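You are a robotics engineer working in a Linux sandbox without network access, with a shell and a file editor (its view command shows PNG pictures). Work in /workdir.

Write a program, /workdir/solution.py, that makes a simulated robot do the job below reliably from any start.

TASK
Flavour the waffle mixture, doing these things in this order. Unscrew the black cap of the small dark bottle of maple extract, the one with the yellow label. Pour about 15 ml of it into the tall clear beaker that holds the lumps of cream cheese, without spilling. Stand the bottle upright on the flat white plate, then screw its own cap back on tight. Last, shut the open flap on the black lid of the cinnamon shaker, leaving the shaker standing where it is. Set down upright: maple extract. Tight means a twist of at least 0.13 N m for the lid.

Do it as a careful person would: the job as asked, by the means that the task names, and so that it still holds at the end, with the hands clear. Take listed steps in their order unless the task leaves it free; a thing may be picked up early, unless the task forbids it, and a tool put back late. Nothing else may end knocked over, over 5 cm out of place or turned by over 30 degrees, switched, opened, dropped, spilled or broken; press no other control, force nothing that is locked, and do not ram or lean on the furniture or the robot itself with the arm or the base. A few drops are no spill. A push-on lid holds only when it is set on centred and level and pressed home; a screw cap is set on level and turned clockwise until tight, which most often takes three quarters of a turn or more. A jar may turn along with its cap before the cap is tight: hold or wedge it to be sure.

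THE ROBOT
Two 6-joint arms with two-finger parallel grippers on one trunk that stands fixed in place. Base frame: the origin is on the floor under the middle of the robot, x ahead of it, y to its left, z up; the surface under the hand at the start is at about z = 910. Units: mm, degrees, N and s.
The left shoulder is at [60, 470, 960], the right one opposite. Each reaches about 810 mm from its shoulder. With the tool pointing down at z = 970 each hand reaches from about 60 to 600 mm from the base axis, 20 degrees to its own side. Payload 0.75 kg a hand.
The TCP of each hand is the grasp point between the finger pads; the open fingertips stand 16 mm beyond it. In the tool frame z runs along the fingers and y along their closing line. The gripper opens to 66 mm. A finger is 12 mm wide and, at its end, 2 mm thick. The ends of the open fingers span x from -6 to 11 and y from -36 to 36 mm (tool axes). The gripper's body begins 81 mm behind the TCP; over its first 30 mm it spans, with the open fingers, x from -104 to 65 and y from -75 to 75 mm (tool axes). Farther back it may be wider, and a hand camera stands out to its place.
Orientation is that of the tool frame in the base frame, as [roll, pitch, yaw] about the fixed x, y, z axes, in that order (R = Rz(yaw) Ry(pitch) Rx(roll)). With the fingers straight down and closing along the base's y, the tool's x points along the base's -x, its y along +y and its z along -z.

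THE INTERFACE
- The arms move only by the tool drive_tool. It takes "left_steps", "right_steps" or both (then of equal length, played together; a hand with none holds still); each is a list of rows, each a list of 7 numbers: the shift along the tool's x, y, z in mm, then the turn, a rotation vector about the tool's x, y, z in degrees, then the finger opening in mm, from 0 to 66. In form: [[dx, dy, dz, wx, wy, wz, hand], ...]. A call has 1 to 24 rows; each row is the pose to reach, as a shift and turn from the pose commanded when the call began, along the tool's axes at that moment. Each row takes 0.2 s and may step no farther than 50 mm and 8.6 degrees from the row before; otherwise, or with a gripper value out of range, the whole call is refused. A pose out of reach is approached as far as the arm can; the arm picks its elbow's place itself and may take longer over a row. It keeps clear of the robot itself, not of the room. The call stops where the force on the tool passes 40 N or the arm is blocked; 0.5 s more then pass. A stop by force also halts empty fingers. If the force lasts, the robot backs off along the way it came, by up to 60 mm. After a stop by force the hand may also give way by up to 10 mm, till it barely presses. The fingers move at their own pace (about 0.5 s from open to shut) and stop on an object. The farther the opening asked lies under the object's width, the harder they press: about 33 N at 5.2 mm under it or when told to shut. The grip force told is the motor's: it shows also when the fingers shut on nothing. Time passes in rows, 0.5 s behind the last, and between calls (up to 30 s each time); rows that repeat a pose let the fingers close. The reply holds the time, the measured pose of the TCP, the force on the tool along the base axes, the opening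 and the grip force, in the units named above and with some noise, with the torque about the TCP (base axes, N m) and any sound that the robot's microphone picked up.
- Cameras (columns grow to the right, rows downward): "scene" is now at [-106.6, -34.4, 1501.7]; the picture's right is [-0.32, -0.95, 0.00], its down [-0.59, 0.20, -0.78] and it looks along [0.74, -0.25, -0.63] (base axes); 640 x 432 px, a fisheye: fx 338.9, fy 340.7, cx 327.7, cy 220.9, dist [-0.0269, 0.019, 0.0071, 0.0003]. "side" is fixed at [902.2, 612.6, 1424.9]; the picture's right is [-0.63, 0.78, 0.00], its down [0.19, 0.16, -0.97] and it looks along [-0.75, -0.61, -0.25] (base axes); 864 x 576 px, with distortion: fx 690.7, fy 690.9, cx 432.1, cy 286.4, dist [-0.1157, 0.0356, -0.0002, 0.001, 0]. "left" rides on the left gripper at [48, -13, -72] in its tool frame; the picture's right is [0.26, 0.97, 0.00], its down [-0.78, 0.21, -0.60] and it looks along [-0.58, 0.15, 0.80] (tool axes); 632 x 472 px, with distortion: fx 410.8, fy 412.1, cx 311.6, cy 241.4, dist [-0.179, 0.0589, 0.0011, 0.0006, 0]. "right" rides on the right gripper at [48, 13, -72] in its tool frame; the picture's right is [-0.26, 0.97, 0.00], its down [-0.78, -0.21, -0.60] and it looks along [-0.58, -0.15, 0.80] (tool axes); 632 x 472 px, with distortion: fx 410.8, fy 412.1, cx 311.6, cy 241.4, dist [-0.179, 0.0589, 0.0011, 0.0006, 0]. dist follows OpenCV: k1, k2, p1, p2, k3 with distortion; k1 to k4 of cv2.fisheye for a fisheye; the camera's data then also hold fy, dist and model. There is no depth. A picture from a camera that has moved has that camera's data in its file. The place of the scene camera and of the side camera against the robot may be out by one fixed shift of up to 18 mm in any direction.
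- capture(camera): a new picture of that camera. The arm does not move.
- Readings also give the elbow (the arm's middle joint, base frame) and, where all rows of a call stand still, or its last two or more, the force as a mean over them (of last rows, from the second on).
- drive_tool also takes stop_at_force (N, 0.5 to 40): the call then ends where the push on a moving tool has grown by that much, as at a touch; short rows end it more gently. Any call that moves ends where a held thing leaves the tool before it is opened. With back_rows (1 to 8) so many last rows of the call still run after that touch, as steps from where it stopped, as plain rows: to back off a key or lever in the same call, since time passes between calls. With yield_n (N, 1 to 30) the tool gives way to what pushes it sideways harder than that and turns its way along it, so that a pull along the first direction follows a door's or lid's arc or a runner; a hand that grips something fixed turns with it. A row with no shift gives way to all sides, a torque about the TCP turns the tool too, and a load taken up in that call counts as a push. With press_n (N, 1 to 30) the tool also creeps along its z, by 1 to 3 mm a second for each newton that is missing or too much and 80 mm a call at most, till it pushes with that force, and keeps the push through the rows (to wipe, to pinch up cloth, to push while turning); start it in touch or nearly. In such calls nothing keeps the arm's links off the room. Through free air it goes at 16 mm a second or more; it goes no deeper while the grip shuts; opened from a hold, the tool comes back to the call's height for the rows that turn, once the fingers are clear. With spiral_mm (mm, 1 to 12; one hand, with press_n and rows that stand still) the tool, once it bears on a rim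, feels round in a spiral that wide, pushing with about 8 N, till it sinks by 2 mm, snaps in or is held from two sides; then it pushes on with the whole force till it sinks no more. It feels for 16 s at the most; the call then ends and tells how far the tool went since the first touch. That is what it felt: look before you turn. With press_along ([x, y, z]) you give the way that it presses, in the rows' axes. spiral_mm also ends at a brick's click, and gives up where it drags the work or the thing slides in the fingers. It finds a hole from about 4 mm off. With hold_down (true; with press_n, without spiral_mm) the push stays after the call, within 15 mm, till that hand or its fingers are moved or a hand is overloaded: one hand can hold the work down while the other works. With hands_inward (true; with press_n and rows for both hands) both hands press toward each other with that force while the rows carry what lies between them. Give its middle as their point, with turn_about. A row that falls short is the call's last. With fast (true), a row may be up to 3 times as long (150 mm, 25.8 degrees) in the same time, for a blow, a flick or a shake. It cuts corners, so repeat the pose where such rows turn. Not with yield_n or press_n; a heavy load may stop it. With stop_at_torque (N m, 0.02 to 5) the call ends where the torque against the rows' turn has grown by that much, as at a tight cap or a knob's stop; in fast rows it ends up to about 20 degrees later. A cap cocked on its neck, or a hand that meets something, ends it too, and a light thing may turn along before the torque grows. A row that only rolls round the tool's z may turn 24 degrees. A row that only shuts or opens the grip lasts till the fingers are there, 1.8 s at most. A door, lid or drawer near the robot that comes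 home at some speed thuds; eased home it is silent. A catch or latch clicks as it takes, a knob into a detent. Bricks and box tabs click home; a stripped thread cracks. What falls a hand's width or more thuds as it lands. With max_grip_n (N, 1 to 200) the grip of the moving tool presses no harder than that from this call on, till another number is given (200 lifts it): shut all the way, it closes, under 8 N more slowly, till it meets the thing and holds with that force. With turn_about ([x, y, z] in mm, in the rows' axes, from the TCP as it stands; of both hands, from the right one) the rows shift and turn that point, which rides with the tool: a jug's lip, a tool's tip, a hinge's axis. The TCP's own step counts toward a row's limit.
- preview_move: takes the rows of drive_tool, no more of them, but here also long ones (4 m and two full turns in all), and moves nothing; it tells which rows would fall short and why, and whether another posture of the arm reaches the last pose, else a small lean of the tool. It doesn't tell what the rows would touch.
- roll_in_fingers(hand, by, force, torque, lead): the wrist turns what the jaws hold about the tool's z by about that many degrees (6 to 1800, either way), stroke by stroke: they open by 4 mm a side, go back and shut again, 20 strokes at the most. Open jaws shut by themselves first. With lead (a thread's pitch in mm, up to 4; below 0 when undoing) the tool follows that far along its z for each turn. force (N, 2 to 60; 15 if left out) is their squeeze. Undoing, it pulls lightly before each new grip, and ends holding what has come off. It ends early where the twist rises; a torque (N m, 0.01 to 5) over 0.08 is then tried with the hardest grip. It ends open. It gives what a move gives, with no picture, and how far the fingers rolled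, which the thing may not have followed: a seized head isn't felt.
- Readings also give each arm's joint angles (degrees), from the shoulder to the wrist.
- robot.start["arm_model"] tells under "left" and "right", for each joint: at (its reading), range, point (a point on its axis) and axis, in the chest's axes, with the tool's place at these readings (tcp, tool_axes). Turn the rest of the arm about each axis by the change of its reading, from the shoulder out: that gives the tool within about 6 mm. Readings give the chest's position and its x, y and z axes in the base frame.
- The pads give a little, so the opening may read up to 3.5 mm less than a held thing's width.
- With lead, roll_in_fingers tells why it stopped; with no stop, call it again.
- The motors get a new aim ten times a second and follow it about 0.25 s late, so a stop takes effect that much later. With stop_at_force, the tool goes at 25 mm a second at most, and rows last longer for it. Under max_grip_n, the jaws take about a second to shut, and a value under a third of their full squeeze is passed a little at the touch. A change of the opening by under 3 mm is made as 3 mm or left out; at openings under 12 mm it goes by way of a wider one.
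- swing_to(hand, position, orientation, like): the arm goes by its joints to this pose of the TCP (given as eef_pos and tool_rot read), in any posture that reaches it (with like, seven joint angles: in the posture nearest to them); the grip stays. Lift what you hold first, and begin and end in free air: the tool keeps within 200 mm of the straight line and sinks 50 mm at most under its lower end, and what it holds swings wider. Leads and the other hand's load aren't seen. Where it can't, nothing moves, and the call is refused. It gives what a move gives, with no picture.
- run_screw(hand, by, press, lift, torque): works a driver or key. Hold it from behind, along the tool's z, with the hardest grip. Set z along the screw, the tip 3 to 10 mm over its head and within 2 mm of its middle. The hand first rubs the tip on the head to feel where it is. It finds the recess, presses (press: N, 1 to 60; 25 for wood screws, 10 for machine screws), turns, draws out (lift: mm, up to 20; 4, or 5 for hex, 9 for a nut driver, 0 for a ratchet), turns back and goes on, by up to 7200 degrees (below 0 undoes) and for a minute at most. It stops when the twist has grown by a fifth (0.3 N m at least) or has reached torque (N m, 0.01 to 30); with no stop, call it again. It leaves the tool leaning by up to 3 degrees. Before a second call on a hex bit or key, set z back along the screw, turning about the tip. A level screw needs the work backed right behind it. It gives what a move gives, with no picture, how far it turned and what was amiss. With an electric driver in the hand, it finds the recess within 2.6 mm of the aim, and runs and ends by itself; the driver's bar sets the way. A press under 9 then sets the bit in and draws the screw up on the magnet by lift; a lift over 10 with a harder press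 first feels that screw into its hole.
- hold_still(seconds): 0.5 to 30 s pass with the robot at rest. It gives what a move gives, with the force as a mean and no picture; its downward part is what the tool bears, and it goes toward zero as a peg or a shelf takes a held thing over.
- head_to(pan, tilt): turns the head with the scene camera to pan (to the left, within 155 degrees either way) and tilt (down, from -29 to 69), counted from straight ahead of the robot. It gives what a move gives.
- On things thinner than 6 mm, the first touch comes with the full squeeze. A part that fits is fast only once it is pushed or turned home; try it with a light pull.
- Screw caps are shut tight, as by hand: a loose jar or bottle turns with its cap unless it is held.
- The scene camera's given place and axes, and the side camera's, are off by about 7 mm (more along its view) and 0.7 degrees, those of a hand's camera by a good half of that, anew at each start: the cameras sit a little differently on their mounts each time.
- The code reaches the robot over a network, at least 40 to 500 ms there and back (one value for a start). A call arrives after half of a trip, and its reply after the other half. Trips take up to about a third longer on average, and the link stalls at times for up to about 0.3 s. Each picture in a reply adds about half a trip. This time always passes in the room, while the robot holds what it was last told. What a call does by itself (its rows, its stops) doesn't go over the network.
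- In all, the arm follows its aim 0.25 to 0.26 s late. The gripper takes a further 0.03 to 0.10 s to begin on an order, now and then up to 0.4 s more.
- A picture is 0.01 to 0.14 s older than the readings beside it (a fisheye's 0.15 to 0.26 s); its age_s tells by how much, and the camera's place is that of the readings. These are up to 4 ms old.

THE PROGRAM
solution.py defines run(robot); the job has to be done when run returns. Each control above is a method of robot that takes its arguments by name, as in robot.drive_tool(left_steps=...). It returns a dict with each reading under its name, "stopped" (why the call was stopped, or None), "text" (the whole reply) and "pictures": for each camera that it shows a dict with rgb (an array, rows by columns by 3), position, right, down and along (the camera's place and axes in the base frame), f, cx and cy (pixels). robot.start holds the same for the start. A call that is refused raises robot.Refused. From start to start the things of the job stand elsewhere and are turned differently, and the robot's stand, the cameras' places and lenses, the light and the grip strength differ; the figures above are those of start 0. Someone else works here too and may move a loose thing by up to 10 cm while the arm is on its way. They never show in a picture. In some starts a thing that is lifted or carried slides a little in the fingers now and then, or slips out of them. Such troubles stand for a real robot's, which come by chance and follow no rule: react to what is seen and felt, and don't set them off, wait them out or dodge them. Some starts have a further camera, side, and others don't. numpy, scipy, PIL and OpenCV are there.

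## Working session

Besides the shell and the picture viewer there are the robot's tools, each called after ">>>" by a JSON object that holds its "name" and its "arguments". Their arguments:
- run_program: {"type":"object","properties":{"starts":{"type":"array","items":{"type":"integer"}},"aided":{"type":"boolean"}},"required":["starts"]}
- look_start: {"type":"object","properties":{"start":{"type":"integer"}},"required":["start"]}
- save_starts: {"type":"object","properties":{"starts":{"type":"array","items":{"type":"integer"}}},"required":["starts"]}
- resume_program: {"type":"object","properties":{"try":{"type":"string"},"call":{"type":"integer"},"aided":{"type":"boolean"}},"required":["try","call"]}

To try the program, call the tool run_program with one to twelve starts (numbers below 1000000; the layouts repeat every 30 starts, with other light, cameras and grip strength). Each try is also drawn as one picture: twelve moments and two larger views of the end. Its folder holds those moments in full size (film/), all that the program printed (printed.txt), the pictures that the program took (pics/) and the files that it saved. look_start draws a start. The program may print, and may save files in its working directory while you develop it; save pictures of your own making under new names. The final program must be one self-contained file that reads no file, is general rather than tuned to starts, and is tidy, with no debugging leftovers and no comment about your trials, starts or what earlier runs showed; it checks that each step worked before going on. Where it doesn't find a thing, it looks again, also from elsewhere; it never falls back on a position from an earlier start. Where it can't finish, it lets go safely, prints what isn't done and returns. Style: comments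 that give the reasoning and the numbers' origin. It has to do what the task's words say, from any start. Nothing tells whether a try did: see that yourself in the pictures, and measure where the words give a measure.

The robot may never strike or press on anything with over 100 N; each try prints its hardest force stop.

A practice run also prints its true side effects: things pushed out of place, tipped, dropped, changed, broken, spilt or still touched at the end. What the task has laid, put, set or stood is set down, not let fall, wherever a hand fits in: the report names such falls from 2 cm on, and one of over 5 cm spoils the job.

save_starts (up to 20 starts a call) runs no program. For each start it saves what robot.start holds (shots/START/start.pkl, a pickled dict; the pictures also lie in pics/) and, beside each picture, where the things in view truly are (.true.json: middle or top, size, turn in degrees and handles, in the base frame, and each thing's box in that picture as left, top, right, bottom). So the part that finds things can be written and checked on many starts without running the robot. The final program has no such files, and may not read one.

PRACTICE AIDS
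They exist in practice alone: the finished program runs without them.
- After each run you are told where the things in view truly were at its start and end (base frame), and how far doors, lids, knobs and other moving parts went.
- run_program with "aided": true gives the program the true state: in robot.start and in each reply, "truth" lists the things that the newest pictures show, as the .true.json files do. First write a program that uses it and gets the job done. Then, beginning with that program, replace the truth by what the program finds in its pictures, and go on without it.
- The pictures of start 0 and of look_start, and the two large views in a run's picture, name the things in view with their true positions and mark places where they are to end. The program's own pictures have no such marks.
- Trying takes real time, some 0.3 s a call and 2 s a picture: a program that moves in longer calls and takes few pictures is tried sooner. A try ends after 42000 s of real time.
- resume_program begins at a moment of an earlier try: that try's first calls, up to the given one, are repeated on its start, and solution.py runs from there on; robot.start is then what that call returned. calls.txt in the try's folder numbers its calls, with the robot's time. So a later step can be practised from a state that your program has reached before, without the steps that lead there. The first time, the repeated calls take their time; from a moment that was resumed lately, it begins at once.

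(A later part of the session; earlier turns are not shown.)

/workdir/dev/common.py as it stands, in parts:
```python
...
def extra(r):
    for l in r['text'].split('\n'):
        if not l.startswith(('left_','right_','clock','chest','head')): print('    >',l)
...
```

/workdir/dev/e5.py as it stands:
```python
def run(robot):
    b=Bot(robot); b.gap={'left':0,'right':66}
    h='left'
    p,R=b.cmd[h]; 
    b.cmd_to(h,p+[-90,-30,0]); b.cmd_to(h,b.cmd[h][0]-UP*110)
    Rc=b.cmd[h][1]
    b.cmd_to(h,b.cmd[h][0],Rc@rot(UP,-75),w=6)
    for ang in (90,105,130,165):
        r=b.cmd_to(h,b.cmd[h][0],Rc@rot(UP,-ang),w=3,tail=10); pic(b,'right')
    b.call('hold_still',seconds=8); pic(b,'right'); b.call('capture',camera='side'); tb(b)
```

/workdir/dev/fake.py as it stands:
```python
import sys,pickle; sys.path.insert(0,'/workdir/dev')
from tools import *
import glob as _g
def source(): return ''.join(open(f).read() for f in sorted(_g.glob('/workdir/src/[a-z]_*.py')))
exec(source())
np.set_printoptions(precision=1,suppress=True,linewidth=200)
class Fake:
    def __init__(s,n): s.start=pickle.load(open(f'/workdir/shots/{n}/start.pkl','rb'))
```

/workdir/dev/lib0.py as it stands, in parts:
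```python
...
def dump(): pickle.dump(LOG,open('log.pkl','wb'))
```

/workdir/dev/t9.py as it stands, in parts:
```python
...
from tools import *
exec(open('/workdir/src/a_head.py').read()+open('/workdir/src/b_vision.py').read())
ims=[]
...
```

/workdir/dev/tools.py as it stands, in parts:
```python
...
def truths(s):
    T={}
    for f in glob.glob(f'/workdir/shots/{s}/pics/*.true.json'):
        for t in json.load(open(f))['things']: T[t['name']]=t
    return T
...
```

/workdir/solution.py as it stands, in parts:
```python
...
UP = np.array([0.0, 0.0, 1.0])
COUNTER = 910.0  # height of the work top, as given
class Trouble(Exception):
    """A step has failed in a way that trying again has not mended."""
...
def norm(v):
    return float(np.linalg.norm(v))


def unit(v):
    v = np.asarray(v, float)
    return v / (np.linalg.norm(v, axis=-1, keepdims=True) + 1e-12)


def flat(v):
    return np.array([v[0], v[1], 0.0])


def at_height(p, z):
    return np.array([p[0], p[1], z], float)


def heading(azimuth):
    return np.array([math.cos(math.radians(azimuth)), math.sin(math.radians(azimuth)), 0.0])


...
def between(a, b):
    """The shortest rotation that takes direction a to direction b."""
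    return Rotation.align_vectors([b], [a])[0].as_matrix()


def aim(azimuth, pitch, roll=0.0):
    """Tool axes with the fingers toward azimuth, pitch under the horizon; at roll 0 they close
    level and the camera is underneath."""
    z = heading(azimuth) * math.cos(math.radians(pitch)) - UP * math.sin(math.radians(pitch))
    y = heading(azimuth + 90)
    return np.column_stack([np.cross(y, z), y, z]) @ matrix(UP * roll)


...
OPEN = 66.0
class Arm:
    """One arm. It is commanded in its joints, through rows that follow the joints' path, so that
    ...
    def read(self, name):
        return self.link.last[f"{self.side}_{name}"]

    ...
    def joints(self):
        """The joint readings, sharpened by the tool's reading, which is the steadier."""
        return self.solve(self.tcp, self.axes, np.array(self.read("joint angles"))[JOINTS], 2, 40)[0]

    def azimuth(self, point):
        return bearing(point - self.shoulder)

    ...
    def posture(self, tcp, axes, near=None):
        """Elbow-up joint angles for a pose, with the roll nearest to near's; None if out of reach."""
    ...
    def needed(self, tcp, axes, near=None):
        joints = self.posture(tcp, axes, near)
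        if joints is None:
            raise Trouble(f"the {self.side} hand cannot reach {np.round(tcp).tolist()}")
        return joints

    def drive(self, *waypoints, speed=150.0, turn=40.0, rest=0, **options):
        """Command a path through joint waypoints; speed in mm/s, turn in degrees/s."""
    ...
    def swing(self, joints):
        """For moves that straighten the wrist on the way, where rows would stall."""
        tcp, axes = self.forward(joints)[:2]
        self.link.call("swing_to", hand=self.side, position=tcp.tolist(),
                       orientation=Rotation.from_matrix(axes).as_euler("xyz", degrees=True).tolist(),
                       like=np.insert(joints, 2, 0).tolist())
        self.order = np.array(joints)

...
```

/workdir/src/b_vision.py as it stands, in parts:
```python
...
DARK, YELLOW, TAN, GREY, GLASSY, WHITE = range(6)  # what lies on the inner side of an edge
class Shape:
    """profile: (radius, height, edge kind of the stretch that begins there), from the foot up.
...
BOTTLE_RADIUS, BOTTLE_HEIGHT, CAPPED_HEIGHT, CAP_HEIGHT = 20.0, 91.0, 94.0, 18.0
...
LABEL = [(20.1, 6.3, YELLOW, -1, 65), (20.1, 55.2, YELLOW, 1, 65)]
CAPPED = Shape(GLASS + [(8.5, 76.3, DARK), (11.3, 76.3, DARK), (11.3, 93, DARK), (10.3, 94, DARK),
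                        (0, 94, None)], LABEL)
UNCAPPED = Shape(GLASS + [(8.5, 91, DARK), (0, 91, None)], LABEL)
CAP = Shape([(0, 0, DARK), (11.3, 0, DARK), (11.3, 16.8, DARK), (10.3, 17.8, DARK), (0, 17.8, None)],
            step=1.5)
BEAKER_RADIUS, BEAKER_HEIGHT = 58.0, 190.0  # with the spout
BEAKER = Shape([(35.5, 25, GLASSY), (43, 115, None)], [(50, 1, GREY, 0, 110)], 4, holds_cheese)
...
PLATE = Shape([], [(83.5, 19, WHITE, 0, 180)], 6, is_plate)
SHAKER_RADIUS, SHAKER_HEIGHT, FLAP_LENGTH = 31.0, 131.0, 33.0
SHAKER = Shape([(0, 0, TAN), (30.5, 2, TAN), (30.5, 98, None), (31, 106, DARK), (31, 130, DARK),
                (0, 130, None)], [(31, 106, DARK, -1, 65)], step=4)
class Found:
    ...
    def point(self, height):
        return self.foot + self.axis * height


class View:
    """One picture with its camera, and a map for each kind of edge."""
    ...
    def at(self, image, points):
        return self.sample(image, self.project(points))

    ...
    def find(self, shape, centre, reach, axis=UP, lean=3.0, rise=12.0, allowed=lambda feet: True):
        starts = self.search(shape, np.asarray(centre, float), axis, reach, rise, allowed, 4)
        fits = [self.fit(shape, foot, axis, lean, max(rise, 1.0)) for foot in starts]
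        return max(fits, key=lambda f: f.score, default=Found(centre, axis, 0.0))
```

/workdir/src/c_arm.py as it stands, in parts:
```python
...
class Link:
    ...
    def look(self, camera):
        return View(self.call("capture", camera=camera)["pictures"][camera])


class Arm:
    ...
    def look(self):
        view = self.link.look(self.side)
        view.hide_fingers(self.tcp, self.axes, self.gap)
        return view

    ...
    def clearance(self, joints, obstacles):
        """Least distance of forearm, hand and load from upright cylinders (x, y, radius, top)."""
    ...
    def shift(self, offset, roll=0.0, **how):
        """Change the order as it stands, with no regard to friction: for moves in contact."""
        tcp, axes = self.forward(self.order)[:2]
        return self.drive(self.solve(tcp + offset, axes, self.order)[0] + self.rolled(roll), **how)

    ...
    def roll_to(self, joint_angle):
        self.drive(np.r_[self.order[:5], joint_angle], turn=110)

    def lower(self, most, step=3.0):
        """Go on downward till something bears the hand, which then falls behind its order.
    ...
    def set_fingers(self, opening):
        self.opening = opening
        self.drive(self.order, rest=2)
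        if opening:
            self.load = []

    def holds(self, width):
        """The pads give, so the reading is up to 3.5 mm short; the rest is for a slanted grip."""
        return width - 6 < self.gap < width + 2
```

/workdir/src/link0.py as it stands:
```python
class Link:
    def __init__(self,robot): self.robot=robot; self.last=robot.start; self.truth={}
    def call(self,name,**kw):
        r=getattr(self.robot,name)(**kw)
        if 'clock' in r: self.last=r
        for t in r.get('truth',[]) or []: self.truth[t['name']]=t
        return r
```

```bash
cd /workdir; python3 - <<'E'
s=open('src/b_vision.py').read()
s=s.replace('''CAP = Shape([(0, 0, DARK), (11.3''','''LABELLED = Shape([(20.1, 6.3, YELLOW), (20.1, 55.2, None)], LABEL)  # shows among black fingers too
CAP = Shape([(0, 0, DARK), (11.3''')
open('src/b_vision.py','w').write(s)
E
cat > src/d_job.py <<'E'

# --------------------------------------------------------------------------------------- job

# Each thing with the least score that it has in the scene camera's pictures.
THINGS = {"bottle": (CAPPED, 0.35), "beaker": (BEAKER, 0.35), "plate": (PLATE, 0.45), "shaker": (SHAKER, 0.45)}
HEAD = (-8.0, 47.0)  # pan and tilt that take in all that the arms can reach
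CAP_WIDTH, NECK_WIDTH = 23.0, 17.5
TOP_GRIP = 93.0  # TCP over the bottle's foot: the 16 mm of pad beyond it then span cap or neck
BODY_GRIP = 30.0  # the same for the left hand, which has to leave room for the right one
# The hands meet between the shoulders and short of the counter, where nothing can be in the way.
STATION = np.array([110.0, -40.0, 1085.0])
CARRY = 1090.0  # TCP height at which a hanging bottle clears what lies on the counter
# What lies about on the counter, as one vast cylinder: its side is the nearest that the edge comes.
CLUTTER = (9200.0, 0.0, 9000.0, COUNTER + 55)
WOUND, UNWOUND = 165.0, -165.0  # the right wrist's roll at either end of a stroke


class Job:
    def __init__(self, robot):
        self.link = Link(robot)
        self.left, self.right = Arm(self.link, "left"), Arm(self.link, "right")
        self.home = {arm: arm.order for arm in (self.left, self.right)}
        self.seen = {}  # where the scene camera last saw each thing's foot
        self.bias = np.zeros(3)  # from there to where the right hand finds it
        self.spot = None  # a bare place on the counter

    # ---- finding things

    def place(self, name):
        return self.seen[name] + self.bias

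    def sight(self, view, name):
        shape, least = THINGS[name]
        shoulder, reach = (self.right.shoulder, 640) if name == "plate" else (np.zeros(3), 760)
        found = view.find(shape, [450, -80, COUNTER], 560, lean=0.5, rise=0, allowed=lambda feet: (
            (feet[:, 0] > 200) & (np.linalg.norm((feet - shoulder)[:, :2], axis=1) < reach)))
        if found.score > least:
            self.seen[name] = at_height(found.foot, COUNTER)
        return found.score > least

    def survey(self, *needed):
        """Look for all things; for those needed, again with the head turned if they don't show."""
        view = self.link.look("scene")
        missing = [name for name in THINGS if not self.sight(view, name) and name in needed]
        for pan, tilt in ((0, 0), (20, 5), (-20, -8)) if missing else ():
            self.link.call("head_to", pan=HEAD[0] + pan, tilt=HEAD[1] + tilt)
            self.link.call("hold_still", seconds=0.5)
            other = self.link.look("scene")
            missing = [name for name in missing if not self.sight(other, name)]
        if missing:
            raise Trouble(f"cannot find the {missing[0]}")
        return view

    def tall_things(self):
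        return [(*self.place("beaker")[:2], BEAKER_RADIUS, COUNTER + BEAKER_HEIGHT),
                (*self.place("shaker")[:2], SHAKER_RADIUS, COUNTER + SHAKER_HEIGHT + FLAP_LENGTH)]

    def travel(self, arm, tcp, axes, near=None, also=(), **how):
        arm.travel(arm.needed(tcp, axes, near), [CLUTTER, *self.tall_things(), *also], **how)

    def bare_spot(self, view):
        """The place in easy reach of the right hand with the most plain, pale counter round it.
        The spot chosen before stays while it has room for the open fingers."""
        x, y = np.meshgrid(np.arange(150, 700, 4.0), np.arange(-850, -50, 4.0))
        grid = np.stack([x, y, np.full_like(x, COUNTER)], -1)
        light = np.nan_to_num(view.at(view.light, grid - self.bias))
        plain = (light > 0.5) & (cv2.morphologyEx(light, cv2.MORPH_GRADIENT, np.ones((3, 3))) < 0.07)
        room = 4 * cv2.distanceTransform(np.pad(plain, 1).astype(np.uint8), cv2.DIST_L2, 5)[1:-1, 1:-1]
        # The rolling gripper sweeps 128 mm; it has to miss the beaker and a bottle on the plate.
        for name, berth in (("plate", 130), ("beaker", 170), ("shaker", 140)):
            room = np.minimum(room, np.linalg.norm(grid - self.place(name), axis=-1) - berth)
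        if self.spot is None or room.flat[np.argmin(np.linalg.norm(grid - self.spot, axis=-1))] < 35:
            reach = np.linalg.norm((grid - self.right.shoulder)[..., :2], axis=-1)
            worth = np.where((reach > 260) & (reach < 485), np.minimum(room, 80) - 0.05 * np.abs(reach - 370), 0)
            if worth.max() < 30:
                raise Trouble("no bare place on the counter")
            self.spot = grid.reshape(-1, 3)[np.argmax(worth)]
        return self.spot

    # ---- the bottle in the right hand

    def down(self, point, roll=0.0):
        return aim(self.right.azimuth(point), 90, roll)

    def grasp_poses(self, foot, axes):
        """Two poses to look from, on the camera's side, the grasp, and the lift. The middle of the
        pads, 8 mm beyond the TCP, meets the same height however the tool is pitched."""
        grasp = foot + UP * (TOP_GRIP - 8) - 8 * axes[:, 2]
        lifted = at_height(grasp + 30 * unit(flat(self.right.shoulder - foot)), CARRY)
        return [grasp + axes @ [30, 0, -95], grasp + axes @ [10, 0, -45], grasp, lifted]

    def choose_grasp(self, foot):
        """Straight down if it can be; else pitched and turned as little as reach and room ask."""
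        arm, options = self.right, []
        ways = ([(90, 0, roll) for roll in range(-135, 136, 45)]
                + [(pitch, swerve, 0) for pitch in (75, 60, 45) for swerve in range(-60, 61, 15)])
        for pitch, swerve, roll in ways:
            axes = aim(arm.azimuth(foot) + swerve, pitch, roll)
            postures = [arm.posture(tcp, axes, self.home[arm]) for tcp in self.grasp_poses(foot, axes)]
            if all(joints is not None and joints[2] > 36 and joints[4] > 15 for joints in postures):
                room = arm.clearance(np.array(postures), self.tall_things()).min()
                awkward = (90 - pitch) / 5 + (abs(swerve) + abs(roll) / 3) / 15
                options.append((min(room, 35) - awkward, room, axes))
        _, room, axes = max(options, key=lambda option: option[0], default=(0, 0, None))
        if room < 5:
            raise Trouble("no room or reach to take the bottle")
        return axes

    def close_in(self, foot, axes):
        """Bring the open fingers round the cap, looking before each step and after the last."""
        arm, axis = self.right, UP
        self.travel(arm, self.grasp_poses(foot, axes)[0], axes, self.home[arm],
                    [(*foot[:2], BOTTLE_RADIUS, COUNTER + CAPPED_HEIGHT)])
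        for step, reach in enumerate((50, 15, 10)):
            found = arm.look().find(CAPPED, foot, reach, axis, rise=min(reach, 20))
            if found.score < 0.15:
                return None
            if step == 0:
                self.bias = flat(found.foot - self.seen["bottle"])
                axes = self.choose_grasp(at_height(found.foot, COUNTER))
            foot, axis = found.foot, found.axis
            # The bottle stands plumb, so its seeming lean is the hand's own unread one.
            level = between(UP, axis)
            tcp = foot + level @ (self.grasp_poses(foot, axes)[min(step + 1, 2)] - foot)
            arm.go(tcp, level @ axes, within=(4, 2, 2)[step], speed=80)
        return found

    def pick_bottle(self):
        """Lift the capped bottle by its cap; tells whether the hand points straight down."""
        arm = self.right
        for _ in range(4):
            self.survey("bottle")
            found = self.close_in(self.place("bottle"), self.choose_grasp(self.place("bottle")))
            if found:
                arm.set_fingers(0)
            if found and arm.holds(CAP_WIDTH):
                self.hang(found)
                away = unit(flat(found.foot - self.place("beaker")))
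                arm.go(arm.tcp + 20 * UP + 5 * away, arm.axes, within=10, speed=50)
                arm.go(self.grasp_poses(at_height(found.foot, COUNTER), arm.axes)[3], arm.axes, within=10, speed=80)
                if arm.holds(CAP_WIDTH):
                    return arm.axes[2, 2] < -0.985
            arm.set_fingers(OPEN)
            arm.go(arm.tcp - 60 * arm.axes[:, 2] - 20 * heading(arm.azimuth(arm.tcp)), arm.axes, within=10)
            arm.travel(self.home[arm], [CLUTTER, *self.tall_things()])
        raise Trouble("cannot get hold of the bottle")

    def hang(self, bottle):
        """Note how the bottle lies in the right hand."""
        arm = self.right
        self.hanging = Found((bottle.foot - arm.tcp) @ arm.axes, bottle.axis @ arm.axes, bottle.score)
        arm.load = [(*self.hanging.point(height), 24) for height in (18, 48)]

    def set_down(self, where, axes_at, foot_in_hand, floor=0.0):
        """Stand what the right hand holds at where(view), which is asked again from right above."""
        arm, spot = self.right, where(None)
        for _ in range(4):
            axes = axes_at(spot)
            tcp = spot + UP * floor - axes @ foot_in_hand
            above = at_height(tcp, CARRY)
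            while arm.posture(above, axes) is None and above[2] > tcp[2] + 30:
                above = above - 10 * UP
            self.travel(arm, above, axes, speed=120)
            spot, before = where(self.survey()), spot
            if norm(spot - before) < 15:
                break
        # The hand is truly 0 to 10 mm lower than it reads.
        arm.go(tcp + 18 * UP, axes, speed=80)
        if not arm.lower(35):
            raise Trouble("found no ground to set down on")
        stood = arm.tcp + arm.axes @ foot_in_hand
        arm.set_fingers(OPEN)
        return stood

    def fetch_bottle(self):
        """Unscrewing is a roll of the wrist, so the cap has to be held from straight above.
        A bottle that allows only a slanted grip is first moved to a better place."""
        arm = self.right
        self.link.call("head_to", pan=HEAD[0], tilt=HEAD[1])
        self.link.call("hold_still", seconds=0.5)
        self.bare_spot(self.survey(*THINGS))
        for _ in range(3):
            if self.pick_bottle():
                return
            pitch = math.degrees(math.asin(-arm.axes[2, 2]))
            self.set_down(lambda view: self.bare_spot(view) if view else self.spot,
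                          lambda spot: aim(arm.azimuth(spot), 90) @ between(self.hanging.axis, -UP),
                          self.hanging.foot)
            arm.go(arm.tcp + arm.axes @ [30, 0, -95], arm.axes, within=10)
        raise Trouble("cannot take the bottle from above")

    # ---- two hands at the station

    def hand_to_left(self):
        left, right = self.left, self.right
        self.travel(right, STATION, self.down(STATION, WOUND), speed=120)
        self.station = {right: right.joints}
        bottle = Found(right.tcp + right.axes @ self.hanging.foot, right.axes @ self.hanging.axis, 0)
        axes = aim(left.azimuth(STATION), 0)
        # The wrist bends up for a level hand so near the shoulder. The arm turns first, folded.
        ready = left.needed(bottle.point(BODY_GRIP) - 100 * axes[:, 2], axes, np.array([0, 0, 0, 0, -45, 0]))
        left.travel(np.r_[ready[0], self.home[left][1:]], [CLUTTER, *self.tall_things()])
        left.swing(ready)
        for back, reach in ((50, 35), (0, 12), (0, 8)):
            bottle = left.look().find(LABELLED, bottle.foot, reach, bottle.axis, lean=4, rise=reach)
            if bottle.score < 0.2:
                raise Trouble("the left hand cannot see the bottle")
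            level = between(UP, bottle.axis) @ axes
            left.go(bottle.point(BODY_GRIP) - back * level[:, 2], level, within=4 if back else 2, speed=80)
        left.set_fingers(0)
        if not left.holds(2 * BOTTLE_RADIUS):
            raise Trouble("the left hand has missed the bottle")
        left.load = [(-height, 0, 0, 22) for height in (-12, 15, 42)]

    def unscrew(self):
        left, right = self.left, self.right
        for _ in range(4):
            right.shift(2 * UP, UNWOUND - right.order[5], turn=50)
            self.station = {arm: arm.joints for arm in (left, right)}
            # A cap that is off lets the hands part; one still on its thread takes the bottle along.
            apart, order = right.tcp[2] - left.tcp[2], right.order
            right.go(right.tcp + 22 * UP, right.axes, within=30, speed=30)
            if right.tcp[2] - left.tcp[2] > apart + 13 and right.holds(CAP_WIDTH):
                right.load = [(0, 0, 8, 14)]
                return
            right.drive(order, speed=30)
            right.set_fingers(CAP_WIDTH + 15)
            right.roll_to(WOUND)
            right.set_fingers(0)
        raise Trouble("the cap does not come off")

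    def park_cap(self):
        arm = self.right
        arm.go(arm.tcp + 30 * UP, arm.axes, within=10)
        self.cap = self.set_down(lambda view: self.bare_spot(view) if view else self.spot, self.down, 17 * UP)
        arm.go(at_height(arm.tcp, CARRY), arm.axes, within=10)
E
cat > dev/hooks.py <<'E'

# ======== development harness
import pickle, base64, time as _time, traceback
np.set_printoptions(precision=1,suppress=True,linewidth=200)
DEV=dict(n=0,truth={},pic=None)
_call=Link.call
def _c(self,name,**kw):
    r=_call(self,name,**kw); DEV['n']+=1
    if 'clock' in r: DEV['t']=r['clock']
    for t in r.get('truth',[]) or []: DEV['truth'][t['name']]=t
    if r.get('stopped'): print('   STOP',DEV['n'],r['stopped'])
    for l in r['text'].split('\n'):
        if name!='capture' and not l.startswith(('left_','right_','clock','chest','head')) and l.strip(): print('    >',DEV['n'],l[:200])
    if name=='capture': DEV['pic']=(DEV['n'],kw['camera'])
    if 'clock' in r: CALLS.append((DEV['n'],name,{k:v for k,v in r.items() if k not in('pictures','text','truth')}))
    return r
CALLS=[]
Link.call=_c
SHAPES={id(v):k for k,v in list(globals().items()) if isinstance(v,Shape)}
FINDS=[]
_find=View.find
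def _f(self,shape,centre,reach,*a,**k):
    f=_find(self,shape,centre,reach,*a,**k)
    FINDS.append((DEV['pic'],SHAPES.get(id(shape)),np.array(centre),f.foot,f.axis,f.score))
    if DEV['pic'][1]!='scene' or VERBOSE: print('   find',DEV['pic'],SHAPES.get(id(shape)),'%.2f'%f.score,f.foot,'d',f.foot-centre,'lean',f.axis[:2]*57.3)
    return f
View.find=_f
def tru(*names):
    T=DEV['truth']; out=[]
    for n in names or ('maple extract bottle','lid'):
        if n in T: out.append('%s %s y%s t%s'%(n[:6],T[n]['centre'],T[n].get('yaw'),T[n].get('tilt')))
    if 'lid' in T and 'maple extract bottle' in T: out.append('rel %d'%((T['lid']['yaw']-T['maple extract bottle']['yaw']+180)%360-180))
    return ' | '.join(out)
def show(a,tag=''): print('  ',tag,DEV['n'],a.side,a.tcp,'q',a.joints,'lead',a.order-a.joints,'gap',a.gap,'F',a.read('force'),'T',a.read('wrist_torque')[2])
_sf=Arm.set_fingers
def _s(self,o): _sf(self,o); show(self,'fingers %d'%o)
Arm.set_fingers=_s
def freeze(job):
    def enc(v):
        if isinstance(v,Arm): return ('@arm',v.side)
        if isinstance(v,Found): return ('@found',v.foot,v.axis,v.score)
        if isinstance(v,dict): return {enc(k):enc(x) for k,x in v.items()}
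        return v
    return dict(job={k:enc(v) for k,v in job.__dict__.items() if k not in('link','left','right')},
        arms={a.side:{k:enc(v) for k,v in a.__dict__.items() if k!='link'} for a in (job.left,job.right)},last={k:v for k,v in job.link.last.items() if k not in('pictures','truth')},n=DEV['n'])
def thaw(robot,st):
    job=Job.__new__(Job); job.link=Link(robot)
    if 'clock' not in robot.start: job.link.last=st['last']
    def dec(v):
        if isinstance(v,tuple) and len(v) and isinstance(v[0],str) and v[0]=='@arm': return getattr(job,v[1])
        if isinstance(v,tuple) and len(v) and isinstance(v[0],str) and v[0]=='@found': return Found(*v[1:])
        if isinstance(v,dict): return {dec(k):dec(x) for k,x in v.items()}
        return v
    for s,d in st['arms'].items():
        a=Arm.__new__(Arm); a.__dict__.update({k:dec(v) for k,v in d.items()}); a.link=job.link; setattr(job,s,a)
    job.__dict__.update({k:dec(v) for k,v in st['job'].items()}); DEV['n']=st['n']
    return job
def run(robot):
    job=thaw(robot,pickle.loads(base64.b64decode(STATE))) if STATE else Job(robot)
    try:
        for name in PLAN:
            t=_time.time()
            (getattr(job,name) if hasattr(job,name) else lambda: globals()[name](job))()
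            print('==',name,'call',DEV['n'],'t',DEV.get('t'),'real %d'%(_time.time()-t),tru())
            pickle.dump(freeze(job),open('state_%s.pkl'%name,'wb'))
    except Exception:
        print(traceback.format_exc()[-900:]); show(job.left); show(job.right)
        for c in ('scene','left','right'): job.link.look(c)
    pickle.dump((CALLS,FINDS),open('log.pkl','wb'))
E
cat > dev/build.py <<'E'
# usage: build.py step,step,... [run:step to resume after] [extra.py]
import sys,glob,base64,pickle
src=''.join(open(f).read() for f in sorted(glob.glob('/workdir/src/[a-z]_*.py')))
if len(sys.argv)<2: open('/workdir/solution.py','w').write(src); print('final',src.count('\n')); sys.exit()
state=''; extra=''; verbose=False
for a in sys.argv[2:]:
    if a.endswith('.py'): extra+=open(a).read()
    elif a=='-v': verbose=True
    else:
        r,s=a.split(':'); f=glob.glob(f'/workdir/runs/{r}*/state_{s}.pkl')[0]; b=open(f,'rb').read(); state=base64.b64encode(b).decode(); print('resume',f.split('/')[3],'call',pickle.loads(b)['n'])
open('/workdir/solution.py','w').write(src+open('/workdir/dev/hooks.py').read()+f'\nVERBOSE={verbose}\nPLAN={sys.argv[1].split(",")!r}\nSTATE={state!r}\n'+extra)
E
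mv src/link0.py dev/
cat > dev/t11.py <<'E'
exec(open('/workdir/dev/fake.py').read())
import time
for s in range(20):
    r=Fake(s); J=Job(r); v=View(r.start['pictures']['scene']); t=time.time()
    ok=[J.sight(v,n) for n in THINGS]; T=truths(s)
    J.bias=flat(np.array(T['maple extract bottle']['centre'])-J.seen['bottle'])
    sp=J.bare_spot(v); t1=time.time()-t
    ax=J.choose_grasp(J.place('bottle')); P=J.grasp_poses(J.place('bottle'),ax); a=J.right
    Q=np.array([a.needed(p,ax) for p in P])
    print(s,all(ok),J.bias[:2],'spot',sp[:2],'pitch %.0f'%math.degrees(math.asin(-ax[2,2].clip(-1,1))),Q[2],a.clearance(Q,J.tall_things()),'%.1f %.1f'%(t1,time.time()-t))
E
python3 dev/t11.py
```

```text
0 True [-8.1 18.5] spot [ 374. -666.] pitch 75 [43.5 33.7 52.7  0.  78.7 -0. ] [91.3 68.2 53.6 79.4] 1.7 2.4
1 True [24.2  3.3] spot [ 430. -594.] pitch 45 [ 20.4  39.1  53.5  44.2  76.7 -80.2] [96.2 58.7 36.5 23.4] 1.3 2.1
2 True [ 5.  12.7] spot [ 374. -666.] pitch 75 [ 62.4  -2.4 105.2  -9.3  65.1  37.5] [110.6  70.9  38.   91.7] 1.2 1.7
3 True [31.1 -4.6] spot [ 414. -578.] pitch 45 [49.9 24.2 78.7 -0.  32.1 -0. ] [132.   82.5  43.7  73.6] 1.6 2.6
4 True [-20.4  -0.7] spot [ 366. -678.] pitch 90 [ 40.4  -8.1 110.2  -0.   78.   -0. ] [128.4  88.9  69.6 123.2] 1.2 1.5
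5 True [ 18.3 -10.5] spot [ 374. -666.] pitch 90 [49.9 18.  76.6  0.  85.4 44.9] [ 95.5  70.3  54.6 103. ] 1.3 1.6
6 True [14.7 -3.2] spot [ 338. -714.] pitch 90 [44.2 10.8 87.1 -0.  82.2 -0. ] [140.6 108.9  94.3 136.8] 1.0 1.2
7 True [18.1 -5.4] spot [ 366. -678.] pitch 90 [41.4 12.1 85.1  0.  82.8 -0. ] [139.4 101.7  83.8 134.6] 0.9 1.2
8 True [ 4.6 -0.5] spot [ 366. -678.] pitch 45 [ 70.9  28.9  71.2 -43.3  60.   72.8] [113.   64.8  28.   43.5] 1.0 1.7
9 True [ -6.3 -16.6] spot [ 382. -662.] pitch 75 [38.7 24.4 68.1 -0.  72.6 -0. ] [115.7  74.8  42.6  94. ] 0.9 1.3
10 True [ 7.5 15.6] spot [ 366. -678.] pitch 45 [ 71.2  30.6  68.1 -45.4  73.   85.3] [124.5  75.5  37.2  52.6] 0.9 1.5
11 True [ 1.7 -3.7] spot [ 526. -470.] pitch 45 [40.9 34.5 61.5  0.  39.  -0.1] [160.7 112.9  76.1 104.4] 1.0 2.2
12 True [11.5  2.7] spot [ 390. -638.] pitch 45 [ 19.2  25.6  76.6  46.2  71.2 -88.5] [121.5  72.5  34.5  48.8] 0.9 1.3
13 True [10.2 -1.6] spot [ 338. -714.] pitch 75 [ 54.8  -4.6 107.7  -9.3  64.8  37.8] [111.6  72.3  40.   93. ] 0.9 1.2
14 True [17.9 -6.6] spot [ 410. -590.] pitch 90 [42.2 26.  64.1  0.  89.9 -0. ] [97.9 71.5 55.2 95.5] 0.9 1.2
15 True [ 7.8 -5.1] spot [ 422. -582.] pitch 60 [ 26.1  25.3  70.5  19.8  60.7 -42.4] [82.  58.4 42.9 43.2] 0.9 1.5
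16 True [20.7 -1.3] spot [ 430. -470.] pitch 75 [46.5 36.1 48.5  0.  80.4 -0. ] [190.5 160.2 139.9 172.6] 0.9 1.5
17 True [ 5.  -2.5] spot [ 390. -638.] pitch 90 [ 53.1  12.6  84.5  -0.   82.9 -45. ] [101.1  68.8  49.6 103.9] 1.0 1.3
18 True [ -3.7 -10. ] spot [ 338. -714.] pitch 75 [61.3  9.  90.9  0.  65.2 -0. ] [122.6  73.2  37.2 104.6] 0.9 1.2
19 True [ 7.7 -5.5] spot [ 478. -470.] pitch 45 [57.6 36.6 57.9 -0.  40.6 -0. ] [147.5  98.5  60.1  89.7] 0.9 2.3
```

```bash
cd /workdir; python3 - <<'E'
s=open('src/d_job.py').read()
s=s.replace('''            worth = np.where((reach > 260) & (reach < 485), np.minimum(room, 80) - 0.05 * np.abs(reach - 370), 0)
''','''            remote = np.abs(reach - 380) + 0.3 * np.linalg.norm(grid - self.place("plate"), axis=-1)
            worth = np.where((reach > 320) & (reach < 485), np.minimum(room, 80) - 0.05 * remote, 0)
''').replace("if worth.max() < 30:","if worth.max() < 20:")
a=s.index("    def close_in(self"); b=s.index("    def hang(self")
s=s[:a]+'''    def close_in(self):
        """Bring the open fingers round the cap, looking before each step; None if it is lost."""
        arm = self.right
        for _ in range(4):
            foot = self.place("bottle")
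            axes = self.choose_grasp(foot)
            self.travel(arm, self.grasp_poses(foot, axes)[0], axes, self.home[arm],
                        [(*foot[:2], BOTTLE_RADIUS, COUNTER + CAPPED_HEIGHT)])
            in_sight = self.sight(self.link.look("scene"), "bottle")
            if norm(self.place("bottle") - foot) > 15:
                continue
            found = arm.look().find(CAPPED, foot, 50, rise=20)
            if found.score < 0.15:
                return None
            if in_sight:  # both cameras saw it at once, so their difference holds for all things
                self.bias = flat(found.foot - self.seen["bottle"])
            self.seen["bottle"] = at_height(found.foot, COUNTER) - self.bias
            if norm(flat(found.foot - foot)) < 15:
                break
        else:
            return None
        for step, within in ((1, 3), (2, 2), (2, 2)):
            # The bottle stands plumb, so its seeming lean is the hand's own unread one.
            level = between(UP, found.axis)
            tcp = found.foot + level @ (self.grasp_poses(found.foot, axes)[step] - found.foot)
            if norm(tcp - arm.tcp) < 2.5:
                break
            arm.go(tcp, level @ axes, within, speed=80)
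            found = arm.look().find(CAPPED, found.foot, 12, found.axis)
            if found.score < 0.15:
                return None
        return found

    def pick_bottle(self):
        """Lift the capped bottle by its cap; tells whether the hand points straight down."""
        arm = self.right
        for _ in range(4):
            self.survey("bottle")
            found = self.close_in()
            if found:
                arm.set_fingers(0)
            if found and arm.holds(CAP_WIDTH):
                self.hang(found)
                away = unit(flat(found.foot - self.place("beaker")))
                arm.go(arm.tcp + 20 * UP + 5 * away, arm.axes, within=10, speed=50)
                arm.go(self.grasp_poses(at_height(found.foot, COUNTER), arm.axes)[3], arm.axes, within=10, speed=80)
                if arm.holds(CAP_WIDTH):
                    return arm.axes[2, 2] < -0.99
            arm.set_fingers(OPEN)
            arm.go(arm.tcp + arm.axes @ [10, 0, -45], arm.axes, within=10)
            arm.travel(self.home[arm], [CLUTTER, *self.tall_things()])
        raise Trouble("cannot get hold of the bottle")

'''+s[b:]
s=s.replace("            pitch = math.degrees(math.asin(-arm.axes[2, 2]))\n","")
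open('src/d_job.py','w').write(s)
E
python3 dev/build.py fetch_bottle,hand_to_left,unscrew,park_cap
```

```text
(no output)
```

>>> {"name": "run_program", "arguments": {"starts": [5,8], "aided": true}}

```text
start 5: the program ran to its end; ended at 98 s after 51 calls; force stops 0; side effects: extract is still touched; picture: runs/021_start5/film.png
truly, at the start (base frame, mm): maple extract bottle middle [349.0, -127.0, 955.0], turned -50.0 degrees; mixing beaker middle [424.0, 46.0, 1005.0], turned -7.0 degrees; side plate middle [327.0, -289.0, 920.0], turned -146.0 degrees; cinnamon shaker flap middle [379.0, 180.0, 1055.0], turned to 88.0 degrees (shut 0.0, open 110.0); tongs middle [514.0, -431.0, 925.0], turned -90.0 degrees; cinnamon shaker cap middle [380.0, 180.0, 1029.0], turned -90.0 degrees; cereal bowl middle [564.0, 377.0, 962.0], turned -90.0 degrees; cinnamon shaker middle [380.0, 180.0, 972.0], turned -90.0 degrees; lid middle [349.0, -127.0, 995.0], turned -50.0 degrees; stick blender middle [575.0, -341.0, 940.0], turned -90.0 degrees; blender button middle [575.0, -232.0, 969.0], slid to -0.0 (shut 0.0, open 3.0)
truly, at the end (base frame, mm): maple extract bottle middle [108.0, -48.0, 1018.0], turned -138.0 degrees; mixing beaker middle [424.0, 46.0, 1005.0], turned -7.0 degrees; side plate middle [327.0, -289.0, 920.0], turned -146.0 degrees; cinnamon shaker flap middle [379.0, 180.0, 1055.0], turned to 88.0 degrees (shut 0.0, open 110.0); lid middle [412.0, -624.0, 919.0], turned -80.0 degrees; tongs middle [514.0, -431.0, 925.0], turned -90.0 degrees; paper towel middle [640.0, -638.0, 911.0], its own corners [[503.0, -568.0, 911.0], [508.0, -718.0, 911.0], [777.0, -708.0, 911.0], [772.0, -558.0, 911.0]], 100% lying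 open; cream cheese slice middle [422.0, 31.0, 971.0]; cream cheese lump middle [420.0, 46.0, 939.0]; right gadget drawer middle [447.0, -699.0, 758.0], slid to 0.0 (shut 0.0, open 360.0); cinnamon shaker middle [380.0, 180.0, 972.0], turned -90.0 degrees; cinnamon shaker cap middle [380.0, 180.0, 1029.0], turned -90.0 degrees; stick blender middle [575.0, -341.0, 940.0], turned -90.0 degrees; sweetener bottle cap middle [518.0, -15.0, 917.0], turned -90.0 degrees; blender button middle [575.0, -232.0, 969.0], slid to -0.0 (shut 0.0, open 3.0)
truly, parts that move: cinnamon shaker flap turns from 0 (shut) to 110 (open) degrees: 88 at the start, 88 to 88 on the way, 88 at the end; blender button slides from 0 (shut) to 3 (open) mm: -0 at the start, -0 to -0 on the way, -0 at the end; left gadget drawer slides from 0 (shut) to 360 (open) mm: 0 at the start, 0 to 0 on the way, 0 at the end; cutlery drawer slides from 0 (shut) to 360 (open) mm: 0 at the start, 0 to 0 on the way, 0 at the end; right gadget drawer slides from 0 (shut) to 360 (open) mm: 0 at the start, 0 to 0 on the way, 0 at the end
0, -170.0]
    > 27 left joints allow a turn about the tool's z of: [170.0, -170.0]
    > 28 left joints allow a turn about the tool's z of: [170.0, -170.0]
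   find (29, 'left') LABELLED 0.81 [111.5 -54.  985.3] d [-0.8  2.5 -0.7] lean [2.8 0. ]
    > 30 left joints allow a turn about the tool's z of: [170.0, -170.0]
   find (31, 'left') LABELLED 0.78 [111.3 -54.8 985.4] d [-0.2 -0.9  0.1] lean [3.  0.6]
    > 32 left joints allow a turn about the tool's z of: [170.0, -170.0]
    > 33 left joints allow a turn about the tool's z of: [180.0, -170.0]
    > 34 left joints allow a turn about the tool's z of: [180.0, -170.0]
   fingers 0 34 left [ 111.2  -54.4 1012.6] q [ 84.3  13.5 124.9  -0.6 -48.    3.5] lead [ 0.1 -0.3  0.1  0.3 -0.2 -0.1] gap 35.2 F [-0.3, -0.2, 5.3] T -0.01
== hand_to_left call 34 t 59.3 real 66 maple  [109.0, -50.0, 1025.0] y-136.0 t2 | lid [110.0, -49.0, 1065.0] y-136.0 t2 | rel 0
    > 35 right joints allow a turn about the tool's z of: [250.0, -100.0]
    > 36 right joints allow a turn about the tool's z of: [340.0, -10.0]
    > 37 right joints allow a turn about the tool's z of: [340.0, -10.0]
== unscrew call 37 t 69.6 real 17 maple  [107.0, -48.0, 1020.0] y-138.0 t2 | lid [106.0, -48.0, 1086.0] y-165.0 t1 | rel -27
    > 38 right joints allow a turn about the tool's z of: [340.0, -10.0]
    > 39 right joints allow a turn about the tool's z of: [220.0, -120.0]
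    > 40 right joints allow a turn about the tool's z of: [170.0, -170.0]
    > 42 right joints allow a turn about the tool's z of: [170.0, -170.0]
    > 43 right joints allow a turn about the tool's z of: [170.0, -170.0]
    > 44 right joints allow a turn about the tool's z of: [170.0, -170.0]
    > 45 right joints allow a turn about the tool's z of: [170.0, -170.0]
    > 46 right joints allow a turn about the tool's z of: [170.0, -170.0]
    > 47 right joints allow a turn about the tool's z of: [170.0, -170.0]
    > 48 right joints allow a turn about the tool's z of: [170.0, -170.0]
    > 49 right joints allow a turn about the tool's z of: [170.0, -170.0]
   fingers 66 49 right [ 404.2 -624.5  937.7] q [-24.1   7.2 104.9  -0.1  67.1   1. ] lead [-0.2  1.   0.3 -0.1 -0.3 -0.4] gap 65.6 F [1.3, -1.0, 0.6] T 0.0
    > 50 right joints allow a turn about the tool's z of: [170.0, -170.0]
    > 51 right joints allow a turn about the tool's z of: [170.0, -170.0]
== park_cap call 51 t 97.6 real 51 maple  [108.0, -48.0, 1018.0] y-138.0 t2 | lid [412.0, -624.0, 919.0] y-80.0 t0 | rel 58

start 8: the program ran to its end; ended at 120 s after 79 calls; force stops 0; side effects: extract is still touched; picture: runs/021_start8/film.png
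truly, at the start (base frame, mm): maple extract bottle middle [364.0, 30.0, 955.0], turned -102.0 degrees; mixing beaker middle [450.0, 46.0, 1005.0], turned -90.0 degrees; side plate middle [342.0, -172.0, 920.0], turned 19.0 degrees; cinnamon shaker flap middle [379.0, 180.0, 1055.0], turned to 88.0 degrees (shut 0.0, open 110.0); tongs middle [514.0, -431.0, 925.0], turned -90.0 degrees; cinnamon shaker cap middle [380.0, 180.0, 1029.0], turned -90.0 degrees; cereal bowl middle [564.0, 377.0, 962.0], turned -90.0 degrees; cinnamon shaker middle [380.0, 180.0, 972.0], turned -90.0 degrees; stick blender middle [575.0, -341.0, 940.0], turned -90.0 degrees; blender button middle [575.0, -232.0, 969.0], slid to -0.0 (shut 0.0, open 3.0); paper towel middle [640.0, -638.0, 911.0], its own corners [[503.0, -568.0, 911.0], [508.0, -718.0, 911.0], [777.0, -708.0, 911.0], [772.0, -558.0, 911.0]], 100% lying open
truly, at the end (base frame, mm): maple extract bottle middle [129.0, -33.0, 1037.0], turned 156.0 degrees; mixing beaker middle [450.0, 46.0, 1005.0], turned -90.0 degrees; side plate middle [342.0, -172.0, 920.0], turned 19.0 degrees; cinnamon shaker flap middle [379.0, 180.0, 1055.0], turned to 88.0 degrees (shut 0.0, open 110.0); lid middle [390.0, -636.0, 919.0], turned -150.0 degrees; paper towel middle [640.0, -638.0, 911.0], its own corners [[503.0, -568.0, 911.0], [508.0, -718.0, 911.0], [777.0, -708.0, 911.0], [772.0, -558.0, 911.0]], 100% lying open; tongs middle [514.0, -431.0, 925.0], turned -90.0 degrees; cream cheese slice middle [436.0, 46.0, 971.0]; cinnamon shaker cap middle [380.0, 180.0, 1029.0], turned -90.0 degrees; cinnamon shaker middle [380.0, 180.0, 972.0], turned -90.0 degrees; right gadget drawer middle [447.0, -699.0, 758.0], slid to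 0.0 (shut 0.0, open 360.0); cream cheese lump middle [450.0, 50.0, 939.0]; sweetener bottle cap middle [518.0, -15.0, 917.0], turned -90.0 degrees; stick blender middle [575.0, -341.0, 940.0], turned -90.0 degrees
truly, parts that move: cinnamon shaker flap turns from 0 (shut) to 110 (open) degrees: 88 at the start, 88 to 88 on the way, 88 at the end; blender button slides from 0 (shut) to 3 (open) mm: -0 at the start, -0 to -0 on the way, -0 at the end; cutlery drawer slides from 0 (shut) to 360 (open) mm: 0 at the start, 0 to 0 on the way, 0 at the end; right gadget drawer slides from 0 (shut) to 360 (open) mm: 0 at the start, 0 to 0 on the way, 0 at the end; left gadget drawer slides from 0 (shut) to 360 (open) mm: 0 at the start, 0 to 0 on the way, 0 at the end
0]
   find (55, 'left') LABELLED 0.85 [141.1 -32.1 987.9] d [-0.   0.1  1.8] lean [-7.4 -0.1]
    > 56 left joints allow a turn about the tool's z of: [170.0, -170.0]
   find (57, 'left') LABELLED 0.74 [140.5 -32.8 989.9] d [-0.6 -0.7  2.1] lean [-7.4  0.3]
    > 58 left joints allow a turn about the tool's z of: [170.0, -170.0]
    > 59 left joints allow a turn about the tool's z of: [170.0, -170.0]
   fingers 0 59 left [ 136.9  -34.2 1018.9] q [ 79.4  10.8 128.4  -6.5 -50.2  -2.9] lead [-0.  -1.3 -0.6 -0.1  0.1  0.1] gap 36.3 F [0.3, 2.1, -0.9] T -0.1
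== hand_to_left call 59 t 85.9 real 56 maple  [129.0, -33.0, 1035.0] y157.0 t10 | lid [122.0, -32.0, 1074.0] y157.0 t10 | rel 0
    > 60 right joints allow a turn about the tool's z of: [240.0, -100.0]
    > 61 right joints allow a turn about the tool's z of: [340.0, -10.0]
    > 62 right joints allow a turn about the tool's z of: [340.0, -10.0]
== unscrew call 62 t 95.3 real 18 maple  [130.0, -33.0, 1035.0] y156.0 t8 | lid [125.0, -34.0, 1100.0] y127.0 t3 | rel -29
    > 63 right joints allow a turn about the tool's z of: [340.0, -10.0]
    > 64 right joints allow a turn about the tool's z of: [220.0, -120.0]
    > 65 right joints allow a turn about the tool's z of: [170.0, -170.0]
    > 67 right joints allow a turn about the tool's z of: [170.0, -170.0]
    > 68 right joints allow a turn about the tool's z of: [170.0, -170.0]
    > 69 right joints allow a turn about the tool's z of: [170.0, -170.0]
    > 70 right joints allow a turn about the tool's z of: [170.0, -170.0]
    > 71 right joints allow a turn about the tool's z of: [170.0, -170.0]
    > 72 right joints allow a turn about the tool's z of: [170.0, -170.0]
    > 73 right joints allow a turn about the tool's z of: [170.0, -170.0]
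    > 74 right joints allow a turn about the tool's z of: [170.0, -170.0]
    > 75 right joints allow a turn about the tool's z of: [170.0, -170.0]
    > 76 right joints allow a turn about the tool's z of: [170.0, -170.0]
    > 77 right joints allow a turn about the tool's z of: [170.0, -170.0]
    > 78 right joints allow a turn about the tool's z of: [170.0, -170.0]
   fingers 66 78 right [ 394.2 -650.6  927.8] q [-27.4   8.5 105.1  -2.   65.9   0.2] lead [ 1.8  1.1  0.5  1.7 -0.3  0.3] gap 63.8 F [-13.0, -7.5, 10.4] T 0.17
    > 79 right joints allow a turn about the tool's z of: [170.0, -170.0]
== park_cap call 79 t 120.2 real 47 maple  [129.0, -33.0, 1037.0] y156.0 t8 | lid [390.0, -636.0, 919.0] y-150.0 t0 | rel 54
```

```bash
cd /workdir; python3 - <<'E'
s=open('dev/hooks.py').read()
s=s.replace("DEV=dict(n=0","""_LOG=open('log.txt','w'); _print=print
def print(*a,**k): _print(*a,file=_LOG,flush=True)
DEV=dict(n=0""").replace("and l.strip():","and l.strip() and 'joints allow' not in l:")
s=s.replace("print(traceback.format_exc()[-900:]);","print(traceback.format_exc()[-900:]); _print(traceback.format_exc()[-300:]);")
open('dev/hooks.py','w').write(s)
E
grep -v 'joints allow' runs/021_start8/printed.txt; grep -v 'joints allow' runs/021_start5/printed.txt
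```

```text
   find (8, 'right') CAPPED 0.81 [357.1  20.7 897.4] d [  4.5  -8.5 -12.6] lean [ 2.8 -2.2]
   find (10, 'right') CAPPED 0.76 [360.   22.6 905.9] d [2.9 1.9 8.5] lean [ 2.3 -3. ]
   find (12, 'right') CAPPED 0.71 [361.2  23.7 909.5] d [1.2 1.1 3.6] lean [ 2.6 -3.3]
   find (14, 'right') CAPPED 0.73 [361.3  23.9 910. ] d [0.1 0.2 0.5] lean [ 2.3 -3.3]
   fingers 0 15 right [ 360.9   18.2 1000. ] q [ 68.9  25.1  76.7 -40.3  54.2  72.9] lead [-0.2 -1.5 -0.5  0.6 -0.2 -0.4] gap 22.2 F [1.3, 4.7, 0.1] T -0.24
   fingers 66 30 right [ 397.9 -633.2 1005.2] q [-26.2 -19.3 132.2   2.4  21.9  -2.6] lead [ 0.4  0.5 -0.1 -1.2 -0.1  1.2] gap 66.0 F [-5.5, 1.1, 0.2] T -0.07
   find (35, 'right') CAPPED 0.61 [ 416.1 -618.9  909.1] d [ 32.6 -12.2  -0.9] lean [-2.3 -5.1]
   find (38, 'right') CAPPED 0.52 [ 415.4 -619.4  909. ] d [-0.7 -0.5 -1. ] lean [-2.6 -4.8]
   find (40, 'right') CAPPED 0.49 [ 415.3 -625.   912.2] d [-0.1 -5.7  3.2] lean [-3.2 -4.3]
   find (42, 'right') CAPPED 0.52 [ 413.4 -628.6  912.1] d [-2.  -3.6 -0.1] lean [-3.4 -4.1]
   find (44, 'right') CAPPED 0.52 [ 413.7 -628.7  912.9] d [ 0.3 -0.1  0.8] lean [-3.5 -4.1]
   fingers 0 45 right [ 407.5 -635.6 1003.5] q [-28.2   4.8  95.1   5.2  78.9  -6.5] lead [ 0.1 -1.9  0.5 -0.3 -0.4  0.3] gap 22.1 F [15.0, -8.4, 1.2] T 0.03
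== fetch_bottle call 47 t 63.0 real 126 maple  [378.0, -611.0, 1043.0] y-143.0 t3 | lid [377.0, -614.0, 1083.0] y-143.0 t3 | rel 0
   find (52, 'left') LABELLED 0.87 [141.1 -32.3 986. ] d [27.2  9.5 -4. ] lean [-7.5  0.1]
   find (55, 'left') LABELLED 0.85 [141.1 -32.1 987.9] d [-0.   0.1  1.8] lean [-7.4 -0.1]
   find (57, 'left') LABELLED 0.74 [140.5 -32.8 989.9] d [-0.6 -0.7  2.1] lean [-7.4  0.3]
   fingers 0 59 left [ 136.9  -34.2 1018.9] q [ 79.4  10.8 128.4  -6.5 -50.2  -2.9] lead [-0.  -1.3 -0.6 -0.1  0.1  0.1] gap 36.3 F [0.3, 2.1, -0.9] T -0.1
== hand_to_left call 59 t 85.9 real 56 maple  [129.0, -33.0, 1035.0] y157.0 t10 | lid [122.0, -32.0, 1074.0] y157.0 t10 | rel 0
== unscrew call 62 t 95.3 real 18 maple  [130.0, -33.0, 1035.0] y156.0 t8 | lid [125.0, -34.0, 1100.0] y127.0 t3 | rel -29
   fingers 66 78 right [ 394.2 -650.6  927.8] q [-27.4   8.5 105.1  -2.   65.9   0.2] lead [ 1.8  1.1  0.5  1.7 -0.3  0.3] gap 63.8 F [-13.0, -7.5, 10.4] T 0.17
== park_cap call 79 t 120.2 real 47 maple  [129.0, -33.0, 1037.0] y156.0 t8 | lid [390.0, -636.0, 919.0] y-150.0 t0 | rel 54
   find (7, 'right') CAPPED 0.52 [ 353.2 -127.8  919. ] d [ 17.8 -10.    9. ] lean [-2.3  0.4]
   find (10, 'right') CAPPED 0.44 [ 353.1 -127.3  918.8] d [-0.2  0.4  8.8] lean [-2.4  0.5]
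   find (13, 'right') CAPPED 0.47 [ 350.8 -126.8  919.7] d [-2.2  0.5  0.9] lean [-2.8  0.5]
   find (15, 'right') CAPPED 0.49 [ 348.9 -126.4  918.8] d [-1.9  0.4 -0.8] lean [-2.9  0.6]
   find (18, 'right') CAPPED 0.52 [ 348.7 -126.3  919.1] d [-0.3  0.1  0.2] lean [-3.   0.5]
   fingers 0 19 right [ 342.9 -124.4 1012.9] q [51.9 16.7 76.7 -2.6 85.5 47.5] lead [-0.1 -1.7  0.2  0.7 -0.5 -0.2] gap 20.7 F [1.5, 0.9, 0.2] T 0.04
== fetch_bottle call 21 t 33.4 real 45 maple  [333.0, -148.0, 1034.0] y-50.0 t1 | lid [333.0, -148.0, 1074.0] y-50.0 t1 | rel 0
   find (25, 'left') LABELLED 0.89 [112.2 -56.4 985.9] d [  2.5 -13.8  -2.9] lean [2.4 2.3]
   find (29, 'left') LABELLED 0.81 [111.5 -54.  985.3] d [-0.8  2.5 -0.7] lean [2.8 0. ]
   find (31, 'left') LABELLED 0.78 [111.3 -54.8 985.4] d [-0.2 -0.9  0.1] lean [3.  0.6]
   fingers 0 34 left [ 111.2  -54.4 1012.6] q [ 84.3  13.5 124.9  -0.6 -48.    3.5] lead [ 0.1 -0.3  0.1  0.3 -0.2 -0.1] gap 35.2 F [-0.3, -0.2, 5.3] T -0.01
== hand_to_left call 34 t 59.3 real 66 maple  [109.0, -50.0, 1025.0] y-136.0 t2 | lid [110.0, -49.0, 1065.0] y-136.0 t2 | rel 0
== unscrew call 37 t 69.6 real 17 maple  [107.0, -48.0, 1020.0] y-138.0 t2 | lid [106.0, -48.0, 1086.0] y-165.0 t1 | rel -27
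   fingers 66 49 right [ 404.2 -624.5  937.7] q [-24.1   7.2 104.9  -0.1  67.1   1. ] lead [-0.2  1.   0.3 -0.1 -0.3 -0.4] gap 65.6 F [1.3, -1.0, 0.6] T 0.0
== park_cap call 51 t 97.6 real 51 maple  [108.0, -48.0, 1018.0] y-138.0 t2 | lid [412.0, -624.0, 919.0] y-80.0 t0 | rel 58
```

```bash
cd /workdir; cat > dev/x1.py <<'E'
def x1(job):
    a=job.right
    foot=job.set_down(lambda v: job.place('plate'), job.down, job.hanging.foot, PLATE_FLOOR)
    print(tru()); ax=job.down(foot)
    a.go(foot+UP*125,ax,within=3); axis=UP
    def see(tag):
        nonlocal foot,axis
        f=a.look().find(CAPPED,foot,15,axis,lean=5); foot,axis=f.foot,f.axis
        t=a.axes.T@(f.point(91)-a.tcp)
        print('      ',tag,'top',f.point(91),'lean',f.axis[:2]*57.3,'in tool',t,(a.axes.T@f.axis)[:2]*57.3,'q',a.joints)
    see('first'); print(tru())
    for r in (0,80,160,80,0,-80,-160,-80,0):
        a.roll_to(r); see('roll %d'%r)
    for j in (0,1,2,3,4):
        for s in (1,-1):
            o=a.order.copy(); o2=o.copy(); o2[j]+=s*(3 if j!=1 else 2.5); 
            if j in (1,2) : o2[j]-=0
            a.drive(o2); a.drive(o); see('joint %d %+d'%(j,s))
    print(tru())
E
python3 dev/build.py x1 021_start8:fetch_bottle dev/x1.py
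```

```text
resume 021_start8 call 47
```

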